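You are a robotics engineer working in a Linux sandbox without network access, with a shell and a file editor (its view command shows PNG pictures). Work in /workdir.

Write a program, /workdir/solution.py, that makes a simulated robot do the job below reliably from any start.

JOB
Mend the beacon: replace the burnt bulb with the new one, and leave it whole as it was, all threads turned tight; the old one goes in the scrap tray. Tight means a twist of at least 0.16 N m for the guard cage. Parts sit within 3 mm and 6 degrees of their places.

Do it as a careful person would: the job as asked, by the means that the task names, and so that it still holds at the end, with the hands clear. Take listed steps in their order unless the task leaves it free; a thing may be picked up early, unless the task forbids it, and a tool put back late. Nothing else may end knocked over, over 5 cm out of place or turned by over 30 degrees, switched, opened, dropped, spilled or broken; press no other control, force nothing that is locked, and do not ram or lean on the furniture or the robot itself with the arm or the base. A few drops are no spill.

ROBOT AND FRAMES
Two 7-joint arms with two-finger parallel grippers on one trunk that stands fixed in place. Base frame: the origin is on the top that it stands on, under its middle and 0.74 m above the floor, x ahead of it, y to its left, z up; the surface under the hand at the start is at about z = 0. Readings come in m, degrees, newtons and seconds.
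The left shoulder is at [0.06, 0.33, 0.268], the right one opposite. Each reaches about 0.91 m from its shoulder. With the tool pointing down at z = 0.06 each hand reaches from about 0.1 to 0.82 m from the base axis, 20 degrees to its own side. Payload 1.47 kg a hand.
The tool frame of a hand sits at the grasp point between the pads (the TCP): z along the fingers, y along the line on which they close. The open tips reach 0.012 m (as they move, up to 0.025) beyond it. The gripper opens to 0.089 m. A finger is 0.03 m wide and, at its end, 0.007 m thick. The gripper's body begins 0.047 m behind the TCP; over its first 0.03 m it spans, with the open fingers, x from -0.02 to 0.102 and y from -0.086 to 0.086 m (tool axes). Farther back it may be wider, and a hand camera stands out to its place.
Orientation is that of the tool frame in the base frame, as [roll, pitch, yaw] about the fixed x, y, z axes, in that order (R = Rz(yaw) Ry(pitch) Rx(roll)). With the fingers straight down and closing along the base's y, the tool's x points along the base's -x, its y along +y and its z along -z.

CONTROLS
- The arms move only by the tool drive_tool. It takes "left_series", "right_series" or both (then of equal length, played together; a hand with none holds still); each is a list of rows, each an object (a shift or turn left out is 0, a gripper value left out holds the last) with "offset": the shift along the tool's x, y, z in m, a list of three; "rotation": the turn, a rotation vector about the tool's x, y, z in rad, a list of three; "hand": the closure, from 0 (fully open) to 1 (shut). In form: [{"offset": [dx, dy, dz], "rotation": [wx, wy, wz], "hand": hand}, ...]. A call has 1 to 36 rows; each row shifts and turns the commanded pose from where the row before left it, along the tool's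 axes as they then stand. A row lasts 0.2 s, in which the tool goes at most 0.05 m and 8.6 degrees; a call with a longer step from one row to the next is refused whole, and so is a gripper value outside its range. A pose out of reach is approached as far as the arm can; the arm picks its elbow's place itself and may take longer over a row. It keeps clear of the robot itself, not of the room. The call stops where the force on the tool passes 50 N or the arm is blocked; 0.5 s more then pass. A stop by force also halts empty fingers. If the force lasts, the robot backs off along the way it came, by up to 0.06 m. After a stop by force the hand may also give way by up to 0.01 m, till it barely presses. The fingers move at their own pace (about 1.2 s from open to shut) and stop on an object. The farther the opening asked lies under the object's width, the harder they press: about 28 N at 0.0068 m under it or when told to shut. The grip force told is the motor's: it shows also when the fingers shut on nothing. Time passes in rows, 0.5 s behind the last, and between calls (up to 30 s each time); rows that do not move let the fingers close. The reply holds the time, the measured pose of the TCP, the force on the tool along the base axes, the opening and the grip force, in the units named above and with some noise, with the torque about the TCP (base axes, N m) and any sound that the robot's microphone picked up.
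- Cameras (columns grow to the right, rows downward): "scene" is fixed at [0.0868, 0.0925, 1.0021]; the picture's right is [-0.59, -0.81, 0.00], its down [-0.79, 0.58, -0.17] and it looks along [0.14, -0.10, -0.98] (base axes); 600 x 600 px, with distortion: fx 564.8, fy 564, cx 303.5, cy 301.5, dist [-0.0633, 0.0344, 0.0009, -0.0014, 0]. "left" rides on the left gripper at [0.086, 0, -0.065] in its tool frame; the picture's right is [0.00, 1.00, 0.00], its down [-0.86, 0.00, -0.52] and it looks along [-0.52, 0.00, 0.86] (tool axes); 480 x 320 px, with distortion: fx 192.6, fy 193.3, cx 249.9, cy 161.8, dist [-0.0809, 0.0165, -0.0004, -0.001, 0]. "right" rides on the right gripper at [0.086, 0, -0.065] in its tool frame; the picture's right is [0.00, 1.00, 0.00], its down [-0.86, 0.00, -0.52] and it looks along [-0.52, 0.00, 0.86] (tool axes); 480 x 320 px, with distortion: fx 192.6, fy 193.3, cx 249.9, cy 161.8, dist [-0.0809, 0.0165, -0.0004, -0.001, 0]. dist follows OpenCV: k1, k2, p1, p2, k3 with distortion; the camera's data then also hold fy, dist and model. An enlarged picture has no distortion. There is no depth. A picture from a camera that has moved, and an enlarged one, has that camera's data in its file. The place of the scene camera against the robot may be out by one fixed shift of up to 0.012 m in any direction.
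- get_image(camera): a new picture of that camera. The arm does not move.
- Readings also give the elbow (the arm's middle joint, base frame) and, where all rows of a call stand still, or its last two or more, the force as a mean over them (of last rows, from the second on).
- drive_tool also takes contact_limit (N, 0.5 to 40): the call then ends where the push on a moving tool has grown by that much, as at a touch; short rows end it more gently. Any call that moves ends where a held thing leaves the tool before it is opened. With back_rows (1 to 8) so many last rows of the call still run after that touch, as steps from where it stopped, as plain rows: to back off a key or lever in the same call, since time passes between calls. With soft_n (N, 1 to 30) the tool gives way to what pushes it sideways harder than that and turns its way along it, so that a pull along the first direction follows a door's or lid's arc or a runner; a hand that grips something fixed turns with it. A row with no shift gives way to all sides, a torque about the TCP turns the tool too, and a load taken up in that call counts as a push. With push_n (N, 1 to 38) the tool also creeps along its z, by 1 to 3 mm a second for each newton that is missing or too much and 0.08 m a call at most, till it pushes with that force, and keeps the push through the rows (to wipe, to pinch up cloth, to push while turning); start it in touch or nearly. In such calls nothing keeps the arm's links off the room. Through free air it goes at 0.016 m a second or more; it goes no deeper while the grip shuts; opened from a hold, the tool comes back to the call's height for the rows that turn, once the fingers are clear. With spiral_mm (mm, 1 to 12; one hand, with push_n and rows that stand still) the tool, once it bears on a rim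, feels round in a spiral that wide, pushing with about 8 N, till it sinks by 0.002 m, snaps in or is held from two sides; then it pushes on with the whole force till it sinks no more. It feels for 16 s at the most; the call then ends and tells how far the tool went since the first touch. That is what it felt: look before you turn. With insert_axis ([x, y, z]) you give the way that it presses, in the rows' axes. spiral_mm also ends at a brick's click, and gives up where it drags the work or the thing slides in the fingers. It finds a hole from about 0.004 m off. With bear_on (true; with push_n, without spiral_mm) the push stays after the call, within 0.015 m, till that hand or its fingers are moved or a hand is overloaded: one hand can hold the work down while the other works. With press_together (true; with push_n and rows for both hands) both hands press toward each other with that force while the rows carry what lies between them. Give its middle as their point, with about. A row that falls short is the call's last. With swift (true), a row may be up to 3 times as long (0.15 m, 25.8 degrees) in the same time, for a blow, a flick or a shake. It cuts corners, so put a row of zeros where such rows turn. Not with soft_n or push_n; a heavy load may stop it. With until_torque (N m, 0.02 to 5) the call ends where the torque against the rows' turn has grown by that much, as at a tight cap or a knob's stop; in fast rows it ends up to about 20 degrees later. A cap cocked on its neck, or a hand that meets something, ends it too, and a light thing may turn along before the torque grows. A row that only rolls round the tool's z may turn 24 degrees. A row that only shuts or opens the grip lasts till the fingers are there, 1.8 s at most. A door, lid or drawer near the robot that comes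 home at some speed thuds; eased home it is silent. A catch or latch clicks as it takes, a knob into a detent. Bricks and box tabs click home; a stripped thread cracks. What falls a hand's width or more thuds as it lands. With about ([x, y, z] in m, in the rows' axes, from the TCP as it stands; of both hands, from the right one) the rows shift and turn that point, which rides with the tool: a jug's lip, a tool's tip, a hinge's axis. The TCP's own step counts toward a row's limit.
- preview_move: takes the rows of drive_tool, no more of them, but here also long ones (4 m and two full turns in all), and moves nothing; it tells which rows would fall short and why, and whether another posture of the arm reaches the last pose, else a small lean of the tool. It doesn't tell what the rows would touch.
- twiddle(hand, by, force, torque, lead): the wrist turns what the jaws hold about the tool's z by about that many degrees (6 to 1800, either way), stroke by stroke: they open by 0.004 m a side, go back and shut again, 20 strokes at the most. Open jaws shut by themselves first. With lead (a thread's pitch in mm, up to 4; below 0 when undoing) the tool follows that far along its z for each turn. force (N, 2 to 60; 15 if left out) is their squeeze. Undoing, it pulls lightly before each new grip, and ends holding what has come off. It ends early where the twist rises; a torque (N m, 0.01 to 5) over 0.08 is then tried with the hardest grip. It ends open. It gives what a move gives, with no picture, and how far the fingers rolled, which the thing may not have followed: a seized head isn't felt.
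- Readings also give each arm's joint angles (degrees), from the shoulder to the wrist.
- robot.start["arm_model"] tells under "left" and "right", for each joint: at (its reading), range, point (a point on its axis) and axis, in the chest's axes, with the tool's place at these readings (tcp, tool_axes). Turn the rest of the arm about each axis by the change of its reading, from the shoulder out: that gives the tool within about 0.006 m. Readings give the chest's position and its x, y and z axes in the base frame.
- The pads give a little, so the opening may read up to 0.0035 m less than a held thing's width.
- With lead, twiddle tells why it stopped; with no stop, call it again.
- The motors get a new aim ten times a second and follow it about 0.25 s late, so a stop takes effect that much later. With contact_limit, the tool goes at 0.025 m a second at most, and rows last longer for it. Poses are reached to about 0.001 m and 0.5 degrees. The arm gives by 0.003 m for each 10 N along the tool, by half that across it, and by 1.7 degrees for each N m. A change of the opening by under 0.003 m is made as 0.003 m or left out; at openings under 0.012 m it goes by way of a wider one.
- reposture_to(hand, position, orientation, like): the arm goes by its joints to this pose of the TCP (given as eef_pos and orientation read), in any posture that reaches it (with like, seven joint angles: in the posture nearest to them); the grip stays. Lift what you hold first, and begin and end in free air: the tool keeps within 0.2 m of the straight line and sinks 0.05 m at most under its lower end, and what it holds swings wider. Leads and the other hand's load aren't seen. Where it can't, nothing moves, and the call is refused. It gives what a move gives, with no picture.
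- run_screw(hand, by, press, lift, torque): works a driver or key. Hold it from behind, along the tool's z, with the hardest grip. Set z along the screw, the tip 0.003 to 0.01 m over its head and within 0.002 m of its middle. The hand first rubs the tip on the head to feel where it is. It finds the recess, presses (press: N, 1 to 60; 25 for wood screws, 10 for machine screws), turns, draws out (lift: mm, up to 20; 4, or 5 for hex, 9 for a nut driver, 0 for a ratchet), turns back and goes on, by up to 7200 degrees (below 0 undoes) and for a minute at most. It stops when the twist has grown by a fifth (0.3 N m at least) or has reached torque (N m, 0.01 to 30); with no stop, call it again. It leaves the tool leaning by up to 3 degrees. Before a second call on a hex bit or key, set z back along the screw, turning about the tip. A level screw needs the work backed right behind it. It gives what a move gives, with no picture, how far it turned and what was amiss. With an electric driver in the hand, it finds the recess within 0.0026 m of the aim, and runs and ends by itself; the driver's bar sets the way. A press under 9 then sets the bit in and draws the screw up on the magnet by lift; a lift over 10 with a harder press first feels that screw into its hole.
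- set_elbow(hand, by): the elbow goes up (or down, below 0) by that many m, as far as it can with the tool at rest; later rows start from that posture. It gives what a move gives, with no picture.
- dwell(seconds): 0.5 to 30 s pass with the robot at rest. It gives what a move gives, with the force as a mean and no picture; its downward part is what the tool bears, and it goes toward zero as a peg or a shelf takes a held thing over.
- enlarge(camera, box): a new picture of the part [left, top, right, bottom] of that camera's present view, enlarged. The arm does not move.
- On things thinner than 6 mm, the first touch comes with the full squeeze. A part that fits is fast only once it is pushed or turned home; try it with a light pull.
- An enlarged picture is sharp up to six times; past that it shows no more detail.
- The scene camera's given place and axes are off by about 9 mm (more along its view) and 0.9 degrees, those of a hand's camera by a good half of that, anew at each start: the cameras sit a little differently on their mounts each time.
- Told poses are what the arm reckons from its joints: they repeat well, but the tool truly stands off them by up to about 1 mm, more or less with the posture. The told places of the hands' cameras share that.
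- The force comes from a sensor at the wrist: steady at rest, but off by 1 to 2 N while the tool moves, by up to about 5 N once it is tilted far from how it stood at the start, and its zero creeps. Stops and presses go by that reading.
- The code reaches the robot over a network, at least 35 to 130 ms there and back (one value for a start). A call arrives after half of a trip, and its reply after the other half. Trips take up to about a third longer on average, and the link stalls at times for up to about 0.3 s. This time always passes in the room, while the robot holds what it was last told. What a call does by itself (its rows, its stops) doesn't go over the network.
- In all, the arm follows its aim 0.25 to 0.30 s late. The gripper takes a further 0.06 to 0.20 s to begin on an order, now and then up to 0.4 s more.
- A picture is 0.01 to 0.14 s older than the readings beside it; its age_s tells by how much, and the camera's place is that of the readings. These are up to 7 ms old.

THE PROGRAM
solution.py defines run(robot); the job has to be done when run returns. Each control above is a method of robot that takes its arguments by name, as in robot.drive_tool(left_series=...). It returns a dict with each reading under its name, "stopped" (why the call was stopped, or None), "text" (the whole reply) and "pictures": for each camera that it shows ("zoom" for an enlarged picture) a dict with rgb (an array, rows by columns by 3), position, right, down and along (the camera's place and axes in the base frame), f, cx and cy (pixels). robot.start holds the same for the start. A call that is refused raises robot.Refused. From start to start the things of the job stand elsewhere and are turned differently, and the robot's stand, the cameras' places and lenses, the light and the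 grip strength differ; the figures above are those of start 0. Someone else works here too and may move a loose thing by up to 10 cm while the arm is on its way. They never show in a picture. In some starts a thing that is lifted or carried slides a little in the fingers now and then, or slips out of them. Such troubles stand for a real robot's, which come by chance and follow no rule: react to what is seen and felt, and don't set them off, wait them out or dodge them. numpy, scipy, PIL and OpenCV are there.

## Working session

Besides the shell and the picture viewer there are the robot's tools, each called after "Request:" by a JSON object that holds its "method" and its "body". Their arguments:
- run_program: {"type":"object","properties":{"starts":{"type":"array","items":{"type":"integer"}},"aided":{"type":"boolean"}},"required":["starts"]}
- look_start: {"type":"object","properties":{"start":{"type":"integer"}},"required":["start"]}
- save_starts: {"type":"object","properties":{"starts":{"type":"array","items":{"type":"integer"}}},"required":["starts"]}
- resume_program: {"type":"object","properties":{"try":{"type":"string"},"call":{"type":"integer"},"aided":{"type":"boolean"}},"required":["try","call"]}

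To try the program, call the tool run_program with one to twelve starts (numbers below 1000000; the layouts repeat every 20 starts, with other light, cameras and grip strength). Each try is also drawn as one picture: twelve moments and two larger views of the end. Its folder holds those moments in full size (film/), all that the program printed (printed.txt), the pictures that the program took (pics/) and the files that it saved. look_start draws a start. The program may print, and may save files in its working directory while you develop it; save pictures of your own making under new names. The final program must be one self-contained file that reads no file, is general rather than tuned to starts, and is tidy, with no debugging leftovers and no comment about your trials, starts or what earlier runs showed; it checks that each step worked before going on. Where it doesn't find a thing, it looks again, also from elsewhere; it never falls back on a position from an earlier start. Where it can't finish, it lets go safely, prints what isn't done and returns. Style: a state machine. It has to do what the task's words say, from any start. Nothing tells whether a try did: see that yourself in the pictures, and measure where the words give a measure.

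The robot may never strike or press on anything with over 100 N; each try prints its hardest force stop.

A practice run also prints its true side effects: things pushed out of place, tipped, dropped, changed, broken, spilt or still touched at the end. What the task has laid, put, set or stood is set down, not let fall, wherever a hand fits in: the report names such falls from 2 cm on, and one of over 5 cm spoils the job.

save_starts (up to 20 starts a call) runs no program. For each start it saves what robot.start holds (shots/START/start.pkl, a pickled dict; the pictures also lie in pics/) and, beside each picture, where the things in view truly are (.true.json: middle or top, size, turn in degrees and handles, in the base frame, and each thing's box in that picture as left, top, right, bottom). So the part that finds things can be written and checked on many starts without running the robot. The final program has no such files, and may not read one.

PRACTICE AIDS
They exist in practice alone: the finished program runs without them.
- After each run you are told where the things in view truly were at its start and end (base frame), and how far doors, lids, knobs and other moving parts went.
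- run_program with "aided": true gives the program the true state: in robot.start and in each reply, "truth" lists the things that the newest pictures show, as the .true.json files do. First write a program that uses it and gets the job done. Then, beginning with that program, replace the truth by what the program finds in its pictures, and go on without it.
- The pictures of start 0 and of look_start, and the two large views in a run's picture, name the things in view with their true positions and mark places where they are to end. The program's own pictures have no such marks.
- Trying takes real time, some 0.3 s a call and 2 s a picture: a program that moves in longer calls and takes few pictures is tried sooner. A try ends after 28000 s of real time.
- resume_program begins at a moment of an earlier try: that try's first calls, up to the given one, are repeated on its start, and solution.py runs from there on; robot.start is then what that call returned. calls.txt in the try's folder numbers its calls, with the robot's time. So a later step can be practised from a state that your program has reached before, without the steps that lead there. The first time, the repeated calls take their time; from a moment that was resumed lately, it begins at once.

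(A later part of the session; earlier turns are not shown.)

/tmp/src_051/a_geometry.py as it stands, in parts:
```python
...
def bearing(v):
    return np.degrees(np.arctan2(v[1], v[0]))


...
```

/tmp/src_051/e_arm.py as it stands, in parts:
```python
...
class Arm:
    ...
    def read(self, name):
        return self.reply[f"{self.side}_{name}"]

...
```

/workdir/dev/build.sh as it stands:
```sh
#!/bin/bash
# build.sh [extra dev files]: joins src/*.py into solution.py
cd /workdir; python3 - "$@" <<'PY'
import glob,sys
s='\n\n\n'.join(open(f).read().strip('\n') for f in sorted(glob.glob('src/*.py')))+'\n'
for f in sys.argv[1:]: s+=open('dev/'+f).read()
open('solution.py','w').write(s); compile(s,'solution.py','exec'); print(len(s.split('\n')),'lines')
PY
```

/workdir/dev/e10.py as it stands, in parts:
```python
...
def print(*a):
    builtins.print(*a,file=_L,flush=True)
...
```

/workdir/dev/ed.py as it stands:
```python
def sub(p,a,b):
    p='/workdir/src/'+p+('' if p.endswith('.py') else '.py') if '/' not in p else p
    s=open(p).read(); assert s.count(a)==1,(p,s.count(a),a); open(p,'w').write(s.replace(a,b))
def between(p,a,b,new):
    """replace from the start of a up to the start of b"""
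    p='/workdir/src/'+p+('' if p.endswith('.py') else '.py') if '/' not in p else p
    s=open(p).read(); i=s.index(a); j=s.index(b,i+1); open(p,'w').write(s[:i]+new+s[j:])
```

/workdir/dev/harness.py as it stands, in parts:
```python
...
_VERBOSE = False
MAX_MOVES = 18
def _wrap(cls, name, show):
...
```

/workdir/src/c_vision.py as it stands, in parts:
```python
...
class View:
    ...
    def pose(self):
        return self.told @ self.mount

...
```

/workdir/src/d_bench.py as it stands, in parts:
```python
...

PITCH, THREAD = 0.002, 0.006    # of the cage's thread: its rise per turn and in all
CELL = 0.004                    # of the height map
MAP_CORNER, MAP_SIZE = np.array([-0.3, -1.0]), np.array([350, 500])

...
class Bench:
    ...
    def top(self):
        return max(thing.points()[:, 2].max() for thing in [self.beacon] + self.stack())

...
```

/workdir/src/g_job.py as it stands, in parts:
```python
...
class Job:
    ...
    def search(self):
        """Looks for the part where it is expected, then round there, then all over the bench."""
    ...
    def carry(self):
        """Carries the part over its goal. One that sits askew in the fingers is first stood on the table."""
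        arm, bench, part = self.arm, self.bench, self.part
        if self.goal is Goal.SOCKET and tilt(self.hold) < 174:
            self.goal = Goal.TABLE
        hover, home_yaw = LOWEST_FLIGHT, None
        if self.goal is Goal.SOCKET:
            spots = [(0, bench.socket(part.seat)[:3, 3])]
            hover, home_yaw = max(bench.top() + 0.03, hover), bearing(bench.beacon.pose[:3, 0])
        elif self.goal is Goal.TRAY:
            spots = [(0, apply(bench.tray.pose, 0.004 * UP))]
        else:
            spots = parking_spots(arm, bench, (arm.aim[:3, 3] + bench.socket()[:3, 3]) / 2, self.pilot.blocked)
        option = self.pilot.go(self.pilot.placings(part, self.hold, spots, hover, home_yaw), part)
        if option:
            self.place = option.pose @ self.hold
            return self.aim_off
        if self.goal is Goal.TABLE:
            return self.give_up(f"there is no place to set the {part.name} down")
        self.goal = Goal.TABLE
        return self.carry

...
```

Request:
{"method": "run_program", "body": {"starts": [402,414,404,405,406,407,408,409,410,411,412,418]}}

```text
start 402: the program ran to its end; ended at 585 s after 308 calls; force stops 0; side effects: none; picture: runs/054_start402/film.png
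truly, at the start (base frame, m): bulb middle [0.175, 0.163, 0.029], turned 152.0 degrees; beacon dome middle [0.29, 0.1, 0.095], turned -90.0 degrees; guard cage middle [0.29, 0.1, 0.106], turned -90.0 degrees; scrap tray top [0.3, -0.13, 0.004], turned -90.0 degrees; scrap tray middle [0.3, -0.13, 0.015], turned -90.0 degrees; leaflet middle [0.521, 0.143, 0.133], turned -100.0 degrees
truly, at the end (base frame, m): bulb middle [0.289, 0.1, 0.087], turned -151.0 degrees; beacon dome middle [0.29, 0.1, 0.095], turned -89.0 degrees; guard cage middle [0.29, 0.1, 0.106], turned -89.0 degrees; burnt bulb middle [0.299, -0.13, 0.033], turned -90.0 degrees; scrap tray top [0.3, -0.13, 0.004], turned -90.0 degrees; box of beacon domes middle [0.68, 0.7, 0.05], turned -87.0 degrees; box of spare seals middle [0.695, -0.535, 0.03], turned -86.0 degrees
The beacon is mended; the cage was turned to 0.29 N m.

start 414: the program ran to its end; ended at 551 s after 270 calls; force stops 0; side effects: none; picture: runs/054_start414/film.png
truly, at the start (base frame, m): bulb middle [0.171, 0.014, 0.029], turned -13.0 degrees; beacon dome middle [0.29, 0.1, 0.095], turned -90.0 degrees; guard cage middle [0.29, 0.1, 0.106], turned -90.0 degrees; scrap tray top [0.3, -0.13, 0.004], turned -90.0 degrees; scrap tray middle [0.3, -0.13, 0.015], turned -90.0 degrees; leaflet middle [0.537, 0.235, 0.133], turned -110.0 degrees
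truly, at the end (base frame, m): bulb middle [0.29, 0.1, 0.087], turned -30.0 degrees; beacon dome middle [0.291, 0.1, 0.095], turned -88.0 degrees; guard cage middle [0.29, 0.1, 0.106], turned -25.0 degrees; burnt bulb middle [0.3, -0.131, 0.033], turned -90.0 degrees; scrap tray top [0.3, -0.13, 0.004], turned -90.0 degrees; box of beacon domes middle [0.68, 0.7, 0.05], turned -87.0 degrees; box of spare seals middle [0.695, -0.535, 0.03], turned -86.0 degrees
The beacon is mended; the cage was turned to 0.29 N m.

start 404: the program ran to its end; ended at 620 s after 305 calls; force stops 0; side effects: none; picture: runs/054_start404/film.png
truly, at the start (base frame, m): bulb middle [0.241, 0.221, 0.029], turned -78.0 degrees; beacon dome middle [0.34, 0.15, 0.095], turned -90.0 degrees; guard cage middle [0.34, 0.15, 0.106], turned -90.0 degrees; scrap tray top [0.35, -0.08, 0.004], turned -90.0 degrees; leaflet middle [0.599, 0.175, 0.133], turned -77.0 degrees; scrap tray middle [0.35, -0.08, 0.015], turned -90.0 degrees
truly, at the end (base frame, m): bulb middle [0.34, 0.15, 0.087], turned -88.0 degrees; beacon dome middle [0.34, 0.151, 0.095], turned -93.0 degrees; guard cage middle [0.34, 0.15, 0.106], turned -88.0 degrees; burnt bulb middle [0.35, -0.081, 0.033], turned -90.0 degrees; scrap tray top [0.35, -0.08, 0.004], turned -90.0 degrees
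The beacon is mended; the cage was turned to 0.29 N m.

start 405: the program ran to its end; ended at 536 s after 270 calls; force stops 0; side effects: none; picture: runs/054_start405/film.png
truly, at the start (base frame, m): bulb middle [0.46, 0.185, 0.029], turned -139.0 degrees; beacon dome middle [0.34, 0.15, 0.095], turned -90.0 degrees; guard cage middle [0.34, 0.15, 0.106], turned -90.0 degrees; scrap tray top [0.35, -0.08, 0.004], turned -90.0 degrees; leaflet middle [0.633, 0.18, 0.133], turned -94.0 degrees; scrap tray middle [0.35, -0.08, 0.015], turned -90.0 degrees
truly, at the end (base frame, m): bulb middle [0.34, 0.151, 0.087], turned -149.0 degrees; beacon dome middle [0.341, 0.15, 0.095], turned -90.0 degrees; guard cage middle [0.34, 0.15, 0.106], turned -84.0 degrees; burnt bulb middle [0.351, -0.081, 0.033], turned -90.0 degrees; scrap tray top [0.35, -0.08, 0.004], turned -90.0 degrees
The beacon is mended; the cage was turned to 0.29 N m.

start 406: the program ran to its end; ended at 586 s after 275 calls; force stops 0; side effects: none; picture: runs/054_start406/film.png
truly, at the start (base frame, m): bulb middle [0.258, 0.187, 0.029], turned 70.0 degrees; beacon dome middle [0.29, 0.0, 0.095], turned -90.0 degrees; guard cage middle [0.29, 0.0, 0.106], turned -90.0 degrees; scrap tray top [0.3, -0.23, 0.004], turned -90.0 degrees; leaflet middle [0.588, -0.1, 0.133], turned -75.0 degrees; scrap tray middle [0.3, -0.23, 0.015], turned -90.0 degrees
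truly, at the end (base frame, m): bulb middle [0.29, 0.001, 0.087], turned 89.0 degrees; beacon dome middle [0.291, 0.0, 0.095], turned -89.0 degrees; guard cage middle [0.29, 0.0, 0.106], turned -25.0 degrees; burnt bulb middle [0.299, -0.232, 0.033], turned -90.0 degrees; scrap tray top [0.3, -0.23, 0.004], turned -90.0 degrees; box of beacon domes middle [0.68, 0.6, 0.05], turned -87.0 degrees; box of spare seals middle [0.695, -0.635, 0.03], turned -86.0 degrees
The beacon is mended; the cage was turned to 0.29 N m.

start 407: the program ran to its end; ended at 534 s after 279 calls; force stops 0; side effects: none; picture: runs/054_start407/film.png
truly, at the start (base frame, m): bulb middle [0.18, 0.124, 0.029], turned -97.0 degrees; beacon dome middle [0.29, 0.0, 0.095], turned -90.0 degrees; guard cage middle [0.29, 0.0, 0.106], turned -90.0 degrees; scrap tray top [0.3, -0.23, 0.004], turned -90.0 degrees; leaflet middle [0.581, 0.05, 0.133], turned -102.0 degrees; scrap tray middle [0.3, -0.23, 0.015], turned -90.0 degrees
truly, at the end (base frame, m): beacon dome middle [0.29, 0.0, 0.095], turned -90.0 degrees; guard cage middle [0.29, 0.0, 0.106], turned -24.0 degrees; burnt bulb middle [0.299, -0.231, 0.033], turned -90.0 degrees; scrap tray top [0.3, -0.23, 0.004], turned -90.0 degrees; box of beacon domes middle [0.68, 0.6, 0.05], turned -87.0 degrees; box of spare seals middle [0.695, -0.635, 0.03], turned -86.0 degrees
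The beacon is mended; the cage was turned to 0.29 N m.

start 408: the program ran to its end; ended at 618 s after 315 calls; force stops 0; side effects: none; picture: runs/054_start408/film.png
truly, at the start (base frame, m): bulb middle [0.292, 0.124, 0.029], turned -24.0 degrees; beacon dome middle [0.29, -0.05, 0.095], turned -90.0 degrees; guard cage middle [0.29, -0.05, 0.106], turned -90.0 degrees; scrap tray top [0.3, -0.28, 0.004], turned -90.0 degrees; scrap tray middle [0.3, -0.28, 0.015], turned -90.0 degrees; leaflet middle [0.551, -0.103, 0.133], turned -78.0 degrees
truly, at the end (base frame, m): bulb middle [0.29, -0.05, 0.087], turned -30.0 degrees; beacon dome middle [0.29, -0.049, 0.095], turned -84.0 degrees; guard cage middle [0.29, -0.05, 0.106], turned -24.0 degrees; burnt bulb middle [0.299, -0.281, 0.033], turned -90.0 degrees; scrap tray top [0.3, -0.28, 0.004], turned -90.0 degrees; box of beacon domes middle [0.68, 0.55, 0.05], turned -87.0 degrees; box of spare seals middle [0.695, -0.685, 0.03], turned -86.0 degrees
The beacon is mended; the cage was turned to 0.29 N m.

start 409: the program ran to its end; ended at 593 s after 294 calls; force stops 0; side effects: none; picture: runs/054_start409/film.png
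truly, at the start (base frame, m): bulb middle [0.134, 0.002, 0.029], turned 58.0 degrees; beacon dome middle [0.29, -0.05, 0.095], turned -90.0 degrees; guard cage middle [0.29, -0.05, 0.106], turned -90.0 degrees; scrap tray top [0.3, -0.28, 0.004], turned -90.0 degrees; scrap tray middle [0.3, -0.28, 0.015], turned -90.0 degrees; leaflet middle [0.539, -0.031, 0.133], turned -94.0 degrees
truly, at the end (base frame, m): beacon dome middle [0.29, -0.05, 0.095], turned -90.0 degrees; guard cage middle [0.29, -0.05, 0.106], turned -26.0 degrees; burnt bulb middle [0.3, -0.281, 0.033], turned -120.0 degrees; scrap tray top [0.3, -0.28, 0.004], turned -90.0 degrees; box of beacon domes middle [0.68, 0.55, 0.05], turned -87.0 degrees; box of spare seals middle [0.695, -0.685, 0.03], turned -86.0 degrees
The beacon is mended; the cage was turned to 0.30 N m.

start 410: the program ran to its end; ended at 572 s after 283 calls; force stops 0; side effects: none; picture: runs/054_start410/film.png
truly, at the start (base frame, m): bulb middle [0.188, 0.041, 0.029], turned 149.0 degrees; beacon dome middle [0.34, 0.05, 0.095], turned -90.0 degrees; guard cage middle [0.34, 0.05, 0.106], turned -90.0 degrees; scrap tray top [0.35, -0.18, 0.004], turned -90.0 degrees; scrap tray middle [0.35, -0.18, 0.015], turned -90.0 degrees; leaflet middle [0.606, 0.032, 0.133], turned -108.0 degrees
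truly, at the end (base frame, m): bulb middle [0.34, 0.049, 0.087], turned 151.0 degrees; beacon dome middle [0.341, 0.05, 0.095], turned -88.0 degrees; guard cage middle [0.34, 0.05, 0.106], turned -86.0 degrees; burnt bulb middle [0.35, -0.181, 0.033], turned -90.0 degrees; scrap tray top [0.35, -0.18, 0.004], turned -90.0 degrees; box of beacon domes middle [0.73, 0.65, 0.05], turned -87.0 degrees
The beacon is mended; the cage was turned to 0.29 N m.

start 411: the program ran to its end; ended at 548 s after 284 calls; force stops 0; side effects: none; picture: runs/054_start411/film.png
truly, at the start (base frame, m): bulb middle [0.223, 0.144, 0.029], turned 124.0 degrees; beacon dome middle [0.34, 0.05, 0.095], turned -90.0 degrees; guard cage middle [0.34, 0.05, 0.106], turned -90.0 degrees; scrap tray top [0.35, -0.18, 0.004], turned -90.0 degrees; leaflet middle [0.613, -0.042, 0.133], turned -106.0 degrees; scrap tray middle [0.35, -0.18, 0.015], turned -90.0 degrees
truly, at the end (base frame, m): bulb middle [0.34, 0.05, 0.087], turned 150.0 degrees; beacon dome middle [0.341, 0.05, 0.095], turned -87.0 degrees; guard cage middle [0.34, 0.05, 0.106], turned -90.0 degrees; burnt bulb middle [0.349, -0.181, 0.033], turned -90.0 degrees; scrap tray top [0.35, -0.18, 0.004], turned -90.0 degrees; box of beacon domes middle [0.73, 0.65, 0.05], turned -87.0 degrees
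The beacon is mended; the cage was turned to 0.30 N m.

start 412: the program ran to its end; ended at 535 s after 263 calls; force stops 0; side effects: none; picture: runs/054_start412/film.png
truly, at the start (base frame, m): bulb middle [0.19, 0.142, 0.029], turned 59.0 degrees; beacon dome middle [0.34, 0.15, 0.095], turned -90.0 degrees; guard cage middle [0.34, 0.15, 0.106], turned -90.0 degrees; scrap tray top [0.35, -0.08, 0.004], turned -90.0 degrees; leaflet middle [0.538, 0.286, 0.133], turned -92.0 degrees; scrap tray middle [0.35, -0.08, 0.015], turned -90.0 degrees
truly, at the end (base frame, m): bulb middle [0.339, 0.15, 0.087], turned 31.0 degrees; beacon dome middle [0.341, 0.15, 0.095], turned -89.0 degrees; guard cage middle [0.34, 0.15, 0.106], turned -27.0 degrees; burnt bulb middle [0.349, -0.081, 0.033], turned -90.0 degrees; scrap tray top [0.35, -0.08, 0.004], turned -90.0 degrees; leaflet middle [0.538, 0.286, 0.133], turned -92.0 degrees
The beacon is mended; the cage was turned to 0.30 N m.

start 418: the program ran to its end; ended at 528 s after 265 calls; force stops 0; side effects: none; picture: runs/054_start418/film.png
truly, at the start (base frame, m): bulb middle [0.368, 0.265, 0.029], turned 105.0 degrees; beacon dome middle [0.34, 0.1, 0.095], turned -90.0 degrees; guard cage middle [0.34, 0.1, 0.106], turned -90.0 degrees; scrap tray top [0.35, -0.13, 0.004], turned -90.0 degrees; leaflet middle [0.562, 0.216, 0.133], turned -85.0 degrees; scrap tray middle [0.35, -0.13, 0.015], turned -90.0 degrees
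truly, at the end (base frame, m): bulb middle [0.34, 0.1, 0.087], turned 90.0 degrees; beacon dome middle [0.34, 0.1, 0.095], turned -90.0 degrees; guard cage middle [0.34, 0.1, 0.106], turned -85.0 degrees; burnt bulb middle [0.348, -0.13, 0.033], turned -120.0 degrees; scrap tray top [0.35, -0.13, 0.004], turned -90.0 degrees
The beacon is mended; the cage was turned to 0.30 N m.
```

```bash
cd /workdir; python3 - <<'E'
import glob,re
for d in sorted(glob.glob('runs/0[345]*_start*/log.txt')):
    L=open(d).read().split('\n'); idx=[i for i,l in enumerate(L) if '] TIGHTEN guard' in l]
    if not idx: continue
    i=idx[-1]
    f=lambda l: float(l.split('yaw')[-1])
    try:
        a=[l for l in L[:i] if 'confirm' in l and 'guard cage' in l and 'ERR' in l][-1]; b=[l for l in L[i:] if 'confirm' in l and 'guard cage' in l and 'ERR' in l][0]
    except IndexError: continue
    w=lambda x:(x+90+30)%60-30
    tw=re.search(r'twist ([\d.]+)',L[-2]); print(d[5:18],f(a),f(b),'|',w(f(a)),w(f(b)),tw and tw.group(1)[:4])
E
```

```text
031_start58/l -90.0 -85.0 | 0.0 5.0 0.30
032_start56/l 151.0 153.0 | 1.0 3.0 0.29
034_start58/l -91.0 -85.0 | -1.0 5.0 0.29
036_start58/l -91.0 -91.0 | -1.0 -1.0 0.29
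037_start101/ -31.0 -25.0 | -1.0 5.0 0.3
037_start107/ -26.0 -22.0 | 4.0 8.0 0.29
037_start108/ -30.0 -29.0 | 0.0 1.0 0.3
037_start109/ -30.0 -26.0 | 0.0 4.0 0.3
037_start110/ -90.0 -89.0 | 0.0 1.0 0.29
037_start111/ -30.0 -26.0 | 0.0 4.0 0.29
038_start100/ -31.0 -28.0 | -1.0 2.0 0.29
038_start104/ -30.0 -26.0 | 0.0 4.0 0.29
038_start105/ -30.0 -28.0 | 0.0 2.0 0.29
038_start106/ -90.0 -88.0 | 0.0 2.0 0.3
038_start112/ -90.0 -85.0 | 0.0 5.0 0.29
038_start113/ -89.0 -85.0 | 1.0 5.0 0.3
038_start115/ -89.0 -85.0 | 1.0 5.0 0.3
038_start116/ -30.0 -31.0 | 0.0 -1.0 0.36
038_start117/ -33.0 -28.0 | -3.0 2.0 0.29
041_start103/ -30.0 -26.0 | 0.0 4.0 0.31
042_start114/ -30.0 -26.0 | 0.0 4.0 0.29
043_start118/ -88.0 -85.0 | 2.0 5.0 0.3
043_start119/ -27.0 -22.0 | 3.0 8.0 0.29
043_start120/ -33.0 -28.0 | -3.0 2.0 0.29
043_start121/ -29.0 -25.0 | 1.0 5.0 0.29
043_start122/ -30.0 -26.0 | 0.0 4.0 0.29
043_start123/ -31.0 -25.0 | -1.0 5.0 0.29
043_start124/ -29.0 -41.0 | 1.0 -11.0 0.3
043_start125/ -90.0 -90.0 | 0.0 0.0 0.4
043_start126/ -29.0 -24.0 | 1.0 6.0 0.29
043_start127/ -30.0 -26.0 | 0.0 4.0 0.3
043_start128/ -30.0 -26.0 | 0.0 4.0 0.31
043_start129/ -33.0 -31.0 | -3.0 -1.0 0.29
045_start200/ -31.0 -29.0 | -1.0 1.0 0.3
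045_start206/ -29.0 -23.0 | 1.0 7.0 0.29
046_start130/ -30.0 -26.0 | 0.0 4.0 0.29
046_start131/ -90.0 -90.0 | 0.0 0.0 0.29
046_start132/ -90.0 -84.0 | 0.0 6.0 0.3
046_start133/ -90.0 -87.0 | 0.0 3.0 0.30
046_start134/ 29.0 32.0 | -1.0 2.0 0.29
046_start135/ 90.0 96.0 | 0.0 6.0 0.29
046_start137/ -30.0 -26.0 | 0.0 4.0 0.29
046_start138/ -89.0 -86.0 | 1.0 4.0 0.3
046_start139/ -88.0 -98.0 | 2.0 -8.0 0.29
046_start140/ -89.0 -89.0 | 1.0 1.0 0.29
046_start141/ -90.0 -85.0 | 0.0 5.0 0.29
047_start136/ -30.0 -25.0 | 0.0 5.0 0.29
048_start142/ -89.0 -87.0 | 1.0 3.0 0.3
048_start143/ -30.0 -29.0 | 0.0 1.0 0.29
048_start144/ -89.0 -87.0 | 1.0 3.0 0.29
048_start145/ -29.0 -25.0 | 1.0 5.0 0.29
048_start146/ -28.0 -24.0 | 2.0 6.0 0.29
048_start147/ -30.0 -25.0 | 0.0 5.0 0.3
048_start149/ -30.0 -24.0 | 0.0 6.0 0.29
048_start151/ -90.0 -87.0 | 0.0 3.0 0.29
048_start152/ -150.0 -145.0 | 0.0 5.0 0.29
048_start153/ -30.0 -25.0 | 0.0 5.0 0.30
050_start148/ -30.0 -26.0 | 0.0 4.0 0.29
052_start314/ -90.0 -86.0 | 0.0 4.0 0.3
```

```bash
cd /workdir/dev; python3 - <<'E'
from ed import *
sub('d_bench','''PITCH, THREAD = 0.002, 0.006    # of the cage's thread: its rise per turn and in all
''','''PITCH, THREAD = 0.002, 0.006    # of the cage's thread: its rise per turn and in all
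SHORT_TURN = 3.5                # the thread is so many degrees short of a whole number of turns
''')
sub('g_job','''            hover, home_yaw = max(bench.top() + 0.03, hover), bearing(bench.beacon.pose[:3, 0])
''','''            hover = max(bench.top() + 0.03, hover)
            home_yaw = bearing(bench.beacon.pose[:3, 0]) - SHORT_TURN * (part is bench.cage)
''')
E
sed -i 's/^MAX_MOVES = 18$//' harness.py; ./build.sh harness.py drops.py; cd ..; python3 - <<'E'
import cv2,glob,numpy as np
ims=[]
for d in sorted(glob.glob('runs/054_*')):
    im=cv2.imread(d+'/film.png')[600:,120:520].copy(); cv2.putText(im,d[-3:],(5,25),0,0.8,(0,255,0),2); ims.append(im)
cv2.imwrite('my/z.png',np.vstack([np.hstack(ims[i:i+4]) for i in range(0,12,4)]))
E
```

```text
1888 lines
```

View /workdir/my/z.png

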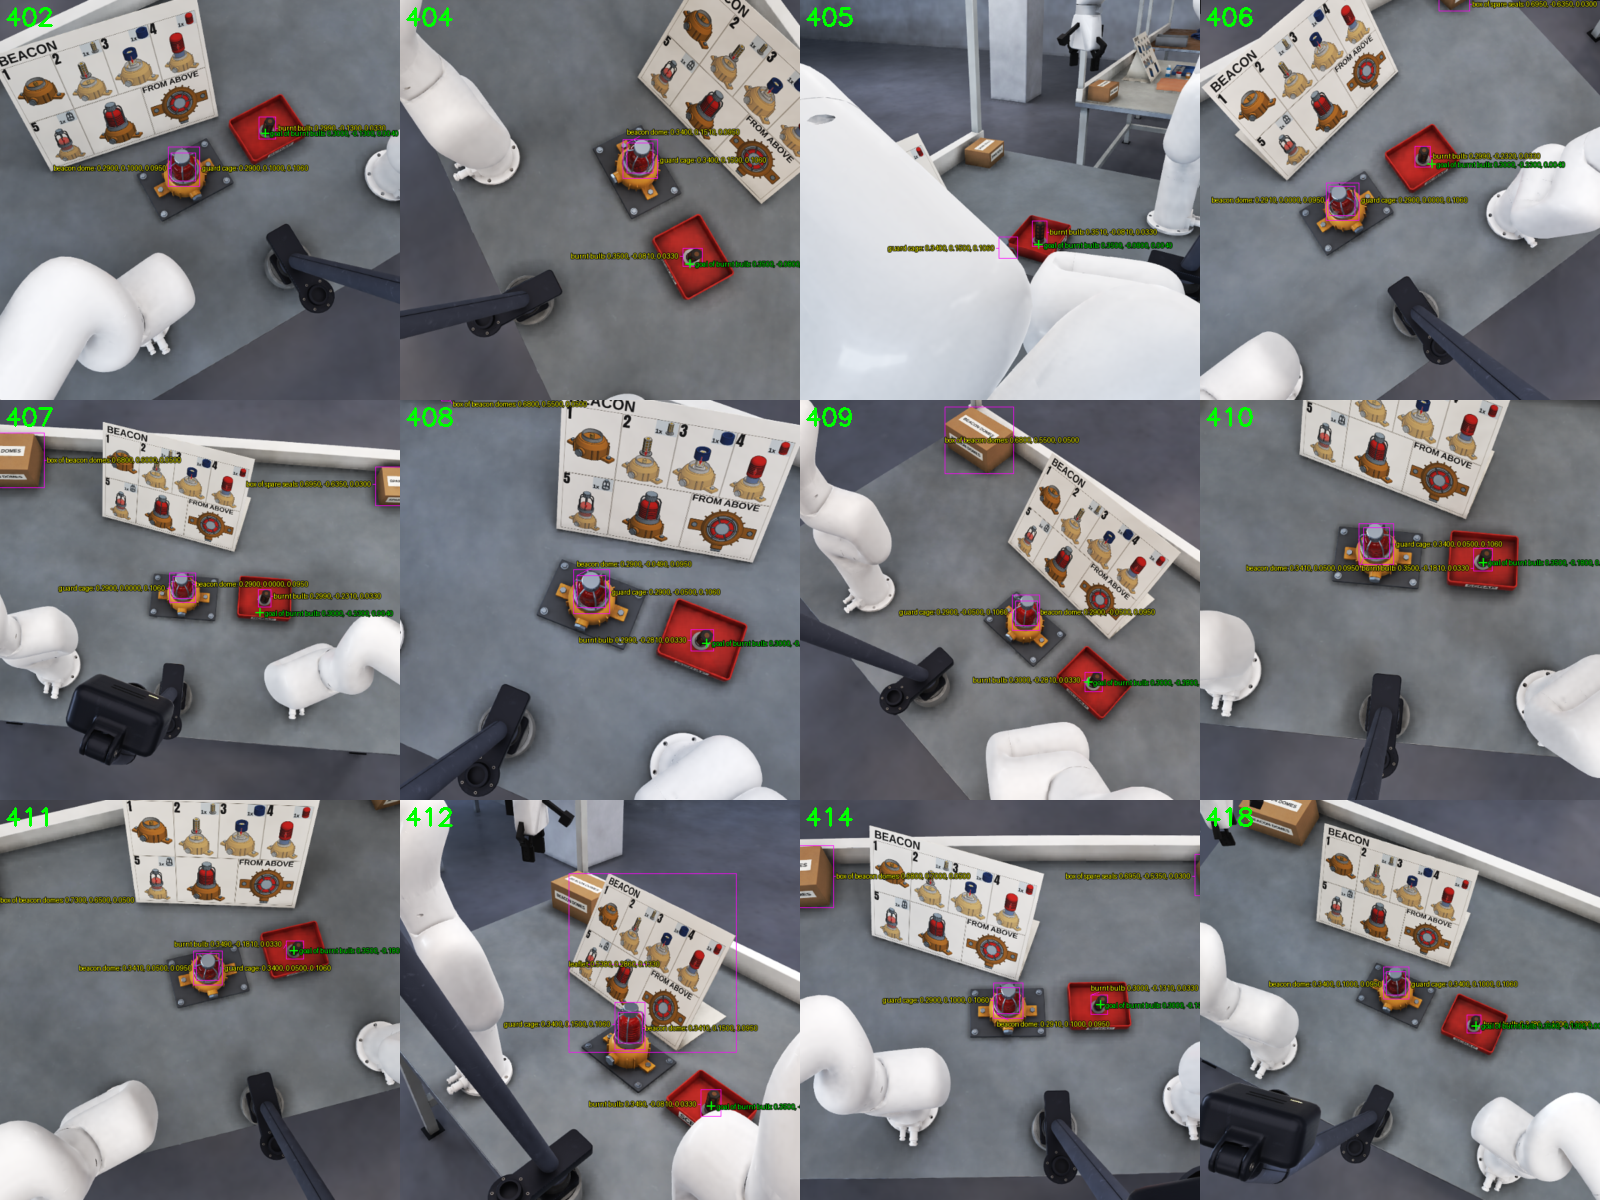

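Request:
{"method": "run_program", "body": {"starts": [154,162,172,178,169,161,168,164,160,167,171,175], "aided": true}}

```text
start 154: the program ran to its end; ended at 973 s after 536 calls; force stops 0; side effects: none; picture: runs/055_start154/film.png
truly, at the start (base frame, m): bulb middle [0.171, 0.014, 0.029], turned -13.0 degrees; beacon dome middle [0.29, 0.1, 0.095], turned -90.0 degrees; guard cage middle [0.29, 0.1, 0.106], turned -90.0 degrees; scrap tray top [0.3, -0.13, 0.004], turned -90.0 degrees; leaflet middle [0.537, 0.235, 0.133], turned -110.0 degrees; scrap tray middle [0.3, -0.13, 0.015], turned -90.0 degrees
truly, at the end (base frame, m): bulb middle [0.29, 0.1, 0.087], turned -30.0 degrees; holding collar middle [0.29, 0.1, 0.075], turned -95.0 degrees; beacon dome middle [0.371, 0.12, 0.028], turned 3.0 degrees; guard cage middle [0.339, 0.3, 0.048], turned 175.0 degrees; burnt bulb middle [0.3, -0.131, 0.033], turned -90.0 degrees; scrap tray top [0.3, -0.13, 0.004], turned -90.0 degrees; box of beacon domes middle [0.68, 0.7, 0.05], turned -87.0 degrees; box of spare seals middle [0.695, -0.535, 0.03], turned -86.0 degrees
Stopped, as neither hand can reach the dome. Not done: fit the dome, fit the guard cage, tighten the cage.

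start 162: the program ran to its end; ended at 1465 s after 694 calls; force stops 0; side effects: none; picture: runs/055_start162/film.png
truly, at the start (base frame, m): bulb middle [0.175, 0.163, 0.029], turned 152.0 degrees; beacon dome middle [0.29, 0.1, 0.095], turned -90.0 degrees; guard cage middle [0.29, 0.1, 0.106], turned -90.0 degrees; scrap tray top [0.3, -0.13, 0.004], turned -90.0 degrees; leaflet middle [0.521, 0.143, 0.133], turned -100.0 degrees; scrap tray middle [0.3, -0.13, 0.015], turned -90.0 degrees
truly, at the end (base frame, m): beacon dome middle [0.29, 0.1, 0.095], turned -91.0 degrees; guard cage middle [0.29, 0.1, 0.106], turned -88.0 degrees; burnt bulb middle [0.299, -0.131, 0.033], turned -90.0 degrees; scrap tray top [0.3, -0.13, 0.004], turned -90.0 degrees; box of beacon domes middle [0.68, 0.7, 0.05], turned -87.0 degrees; box of spare seals middle [0.695, -0.535, 0.03], turned -86.0 degrees
The beacon is mended; the cage was turned to 0.29 N m.

start 172: the program ran to its end; ended at 689 s after 460 calls; force stops 0; side effects: none; picture: runs/055_start172/film.png
truly, at the start (base frame, m): bulb middle [0.19, 0.141, 0.029], turned 59.0 degrees; beacon dome middle [0.34, 0.15, 0.095], turned -90.0 degrees; guard cage middle [0.34, 0.15, 0.106], turned -90.0 degrees; scrap tray top [0.35, -0.08, 0.004], turned -90.0 degrees; scrap tray middle [0.35, -0.08, 0.015], turned -90.0 degrees; leaflet middle [0.538, 0.286, 0.133], turned -92.0 degrees
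truly, at the end (base frame, m): bulb middle [0.34, 0.15, 0.087], turned 30.0 degrees; holding collar middle [0.433, 0.409, 0.022], turned -79.0 degrees; beacon dome middle [0.181, 0.001, 0.037], turned -110.0 degrees; guard cage middle [0.341, 0.36, 0.048], turned -51.0 degrees; burnt bulb middle [0.35, -0.08, 0.033], turned -90.0 degrees; scrap tray top [0.35, -0.08, 0.004], turned -90.0 degrees; leaflet middle [0.538, 0.286, 0.133], turned -92.0 degrees
Stopped, as neither hand can reach the holding collar. Not done: fit the holding collar, fit the dome, fit the guard cage, tighten the cage.

start 178: the program ran to its end; ended at 745 s after 385 calls; force stops 0; side effects: none; picture: runs/055_start178/film.png
truly, at the start (base frame, m): bulb middle [0.368, 0.265, 0.029], turned 105.0 degrees; beacon dome middle [0.34, 0.1, 0.095], turned -90.0 degrees; guard cage middle [0.34, 0.1, 0.106], turned -90.0 degrees; scrap tray top [0.35, -0.13, 0.004], turned -90.0 degrees; leaflet middle [0.562, 0.216, 0.133], turned -85.0 degrees; scrap tray middle [0.35, -0.13, 0.015], turned -90.0 degrees
truly, at the end (base frame, m): bulb middle [0.34, 0.1, 0.087], turned 90.0 degrees; beacon dome middle [0.341, 0.099, 0.095], turned -4.0 degrees; guard cage middle [0.34, 0.1, 0.106], turned 27.0 degrees; burnt bulb middle [0.349, -0.131, 0.033], turned -90.0 degrees; scrap tray top [0.35, -0.13, 0.004], turned -90.0 degrees
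The beacon is mended; the cage was turned to 0.29 N m.

start 169: the program ran to its end; ended at 941 s after 511 calls; force stops 0; side effects: none; picture: runs/055_start169/film.png
truly, at the start (base frame, m): bulb middle [0.134, 0.002, 0.029], turned 58.0 degrees; beacon dome middle [0.29, -0.05, 0.095], turned -90.0 degrees; guard cage middle [0.29, -0.05, 0.106], turned -90.0 degrees; scrap tray top [0.3, -0.28, 0.004], turned -90.0 degrees; leaflet middle [0.539, -0.031, 0.133], turned -94.0 degrees; scrap tray middle [0.3, -0.28, 0.015], turned -90.0 degrees
truly, at the end (base frame, m): bulb middle [0.29, -0.05, 0.087], turned 30.0 degrees; beacon dome middle [0.29, -0.051, 0.095], turned -35.0 degrees; guard cage middle [0.29, -0.05, 0.106], turned -32.0 degrees; burnt bulb middle [0.3, -0.281, 0.033], turned -90.0 degrees; scrap tray top [0.3, -0.28, 0.004], turned -90.0 degrees; box of beacon domes middle [0.68, 0.55, 0.05], turned -87.0 degrees; box of spare seals middle [0.695, -0.685, 0.03], turned -86.0 degrees
The beacon is mended; the cage was turned to 0.29 N m.

start 161: the program ran to its end; ended at 760 s after 406 calls; force stops 0; side effects: none; picture: runs/055_start161/film.png
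truly, at the start (base frame, m): bulb middle [0.281, 0.296, 0.029], turned -77.0 degrees; beacon dome middle [0.29, 0.05, 0.095], turned -90.0 degrees; guard cage middle [0.29, 0.05, 0.106], turned -90.0 degrees; scrap tray top [0.3, -0.18, 0.004], turned -90.0 degrees; leaflet middle [0.56, -0.029, 0.133], turned -79.0 degrees; scrap tray middle [0.3, -0.18, 0.015], turned -90.0 degrees
truly, at the end (base frame, m): bulb middle [0.29, 0.05, 0.087], turned -150.0 degrees; beacon dome middle [0.29, 0.05, 0.095], turned -90.0 degrees; guard cage middle [0.29, 0.05, 0.106], turned -28.0 degrees; burnt bulb middle [0.3, -0.18, 0.033], turned -90.0 degrees; scrap tray top [0.3, -0.18, 0.004], turned -90.0 degrees; box of beacon domes middle [0.68, 0.65, 0.05], turned -87.0 degrees; box of spare seals middle [0.695, -0.585, 0.03], turned -86.0 degrees
The beacon is mended; the cage was turned to 0.31 N m.

start 168: the program ran to its end; ended at 783 s after 380 calls; force stops 0; side effects: none; picture: runs/055_start168/film.png
truly, at the start (base frame, m): bulb middle [0.292, 0.124, 0.029], turned -24.0 degrees; beacon dome middle [0.29, -0.05, 0.095], turned -90.0 degrees; guard cage middle [0.29, -0.05, 0.106], turned -90.0 degrees; scrap tray top [0.3, -0.28, 0.004], turned -90.0 degrees; leaflet middle [0.551, -0.103, 0.133], turned -78.0 degrees; scrap tray middle [0.3, -0.28, 0.015], turned -90.0 degrees
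truly, at the end (base frame, m): bulb middle [0.29, -0.05, 0.087], turned -29.0 degrees; beacon dome middle [0.29, -0.05, 0.095], turned 31.0 degrees; guard cage middle [0.29, -0.05, 0.106], turned -29.0 degrees; burnt bulb middle [0.301, -0.281, 0.033], turned -90.0 degrees; scrap tray top [0.3, -0.28, 0.004], turned -90.0 degrees; box of beacon domes middle [0.68, 0.55, 0.05], turned -87.0 degrees; box of spare seals middle [0.695, -0.685, 0.03], turned -86.0 degrees
The beacon is mended; the cage was turned to 0.30 N m.

start 164: the program ran to its end; ended at 1307 s after 689 calls; force stops 0; side effects: none; picture: runs/055_start164/film.png
truly, at the start (base frame, m): bulb middle [0.241, 0.221, 0.029], turned -78.0 degrees; beacon dome middle [0.34, 0.15, 0.095], turned -90.0 degrees; guard cage middle [0.34, 0.15, 0.106], turned -90.0 degrees; scrap tray top [0.35, -0.08, 0.004], turned -90.0 degrees; leaflet middle [0.599, 0.175, 0.133], turned -77.0 degrees; scrap tray middle [0.35, -0.08, 0.015], turned -90.0 degrees
truly, at the end (base frame, m): bulb middle [0.435, 0.355, 0.015], turned 49.0 degrees; holding collar middle [0.181, 0.06, 0.013], turned -86.0 degrees; beacon dome middle [0.18, -0.081, 0.026], turned -36.0 degrees; guard cage middle [0.34, 0.361, 0.048], turned -43.0 degrees; burnt bulb middle [0.349, -0.08, 0.033], turned -89.0 degrees; scrap tray top [0.35, -0.08, 0.004], turned -90.0 degrees
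Stopped, as neither hand can reach the new bulb. Not done: fit the new bulb, fit the holding collar, fit the dome, fit the guard cage, tighten the cage.

start 160: the program ran to its end; ended at 722 s after 381 calls; force stops 0; side effects: none; picture: runs/055_start160/film.png
truly, at the start (base frame, m): bulb middle [0.176, 0.198, 0.029], turned 89.0 degrees; beacon dome middle [0.29, 0.05, 0.095], turned -90.0 degrees; guard cage middle [0.29, 0.05, 0.106], turned -90.0 degrees; scrap tray top [0.3, -0.18, 0.004], turned -90.0 degrees; leaflet middle [0.611, 0.071, 0.133], turned -78.0 degrees; scrap tray middle [0.3, -0.18, 0.015], turned -90.0 degrees
truly, at the end (base frame, m): bulb middle [0.29, 0.05, 0.087], turned 91.0 degrees; beacon dome middle [0.29, 0.049, 0.095], turned -33.0 degrees; guard cage middle [0.29, 0.05, 0.106], turned -33.0 degrees; burnt bulb middle [0.3, -0.18, 0.033], turned -90.0 degrees; scrap tray top [0.3, -0.18, 0.004], turned -90.0 degrees; box of beacon domes middle [0.68, 0.65, 0.05], turned -87.0 degrees; box of spare seals middle [0.695, -0.585, 0.03], turned -86.0 degrees
The beacon is mended; the cage was turned to 0.30 N m.

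start 167: the program ran to its end; ended at 1392 s after 634 calls; force stops 0; side effects: none; picture: runs/055_start167/film.png
truly, at the start (base frame, m): bulb middle [0.18, 0.124, 0.029], turned -97.0 degrees; beacon dome middle [0.29, 0.0, 0.095], turned -90.0 degrees; guard cage middle [0.29, 0.0, 0.106], turned -90.0 degrees; scrap tray top [0.3, -0.23, 0.004], turned -90.0 degrees; leaflet middle [0.581, 0.05, 0.133], turned -102.0 degrees; scrap tray middle [0.3, -0.23, 0.015], turned -90.0 degrees
truly, at the end (base frame, m): beacon dome middle [0.291, 0.0, 0.095], turned -90.0 degrees; guard cage middle [0.29, 0.0, 0.106], turned -90.0 degrees; burnt bulb middle [0.301, -0.231, 0.033], turned -90.0 degrees; scrap tray top [0.3, -0.23, 0.004], turned -90.0 degrees; box of beacon domes middle [0.68, 0.6, 0.05], turned -87.0 degrees; box of spare seals middle [0.695, -0.635, 0.03], turned -86.0 degrees
The beacon is mended; the cage was turned to 0.30 N m.

start 171: the program ran to its end; ended at 768 s after 412 calls; force stops 0; side effects: none; picture: runs/055_start171/film.png
truly, at the start (base frame, m): bulb middle [0.223, 0.144, 0.029], turned 124.0 degrees; beacon dome middle [0.34, 0.05, 0.095], turned -90.0 degrees; guard cage middle [0.34, 0.05, 0.106], turned -90.0 degrees; scrap tray top [0.35, -0.18, 0.004], turned -90.0 degrees; leaflet middle [0.613, -0.042, 0.133], turned -106.0 degrees; scrap tray middle [0.35, -0.18, 0.015], turned -90.0 degrees
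truly, at the end (base frame, m): beacon dome middle [0.341, 0.05, 0.095], turned -87.0 degrees; guard cage middle [0.34, 0.05, 0.106], turned -92.0 degrees; burnt bulb middle [0.35, -0.18, 0.033], turned -90.0 degrees; scrap tray top [0.35, -0.18, 0.004], turned -90.0 degrees; box of beacon domes middle [0.73, 0.65, 0.05], turned -87.0 degrees
The beacon is mended; the cage was turned to 0.29 N m.

start 175: the program ran to its end; ended at 631 s after 341 calls; force stops 0; side effects: none; picture: runs/055_start175/film.png
truly, at the start (base frame, m): bulb middle [0.418, 0.215, 0.029], turned -29.0 degrees; beacon dome middle [0.34, 0.0, 0.095], turned -90.0 degrees; guard cage middle [0.34, 0.0, 0.106], turned -90.0 degrees; scrap tray top [0.35, -0.23, 0.004], turned -90.0 degrees; scrap tray middle [0.35, -0.23, 0.015], turned -90.0 degrees; leaflet middle [0.657, -0.131, 0.133], turned -79.0 degrees
truly, at the end (base frame, m): bulb middle [0.34, 0.0, 0.087], turned -29.0 degrees; beacon dome middle [0.34, -0.001, 0.095], turned -87.0 degrees; guard cage middle [0.34, 0.0, 0.106], turned -89.0 degrees; burnt bulb middle [0.348, -0.232, 0.033], turned -90.0 degrees; scrap tray top [0.35, -0.23, 0.004], turned -90.0 degrees; box of beacon domes middle [0.73, 0.6, 0.05], turned -87.0 degrees
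The beacon is mended; the cage was turned to 0.29 N m.
```

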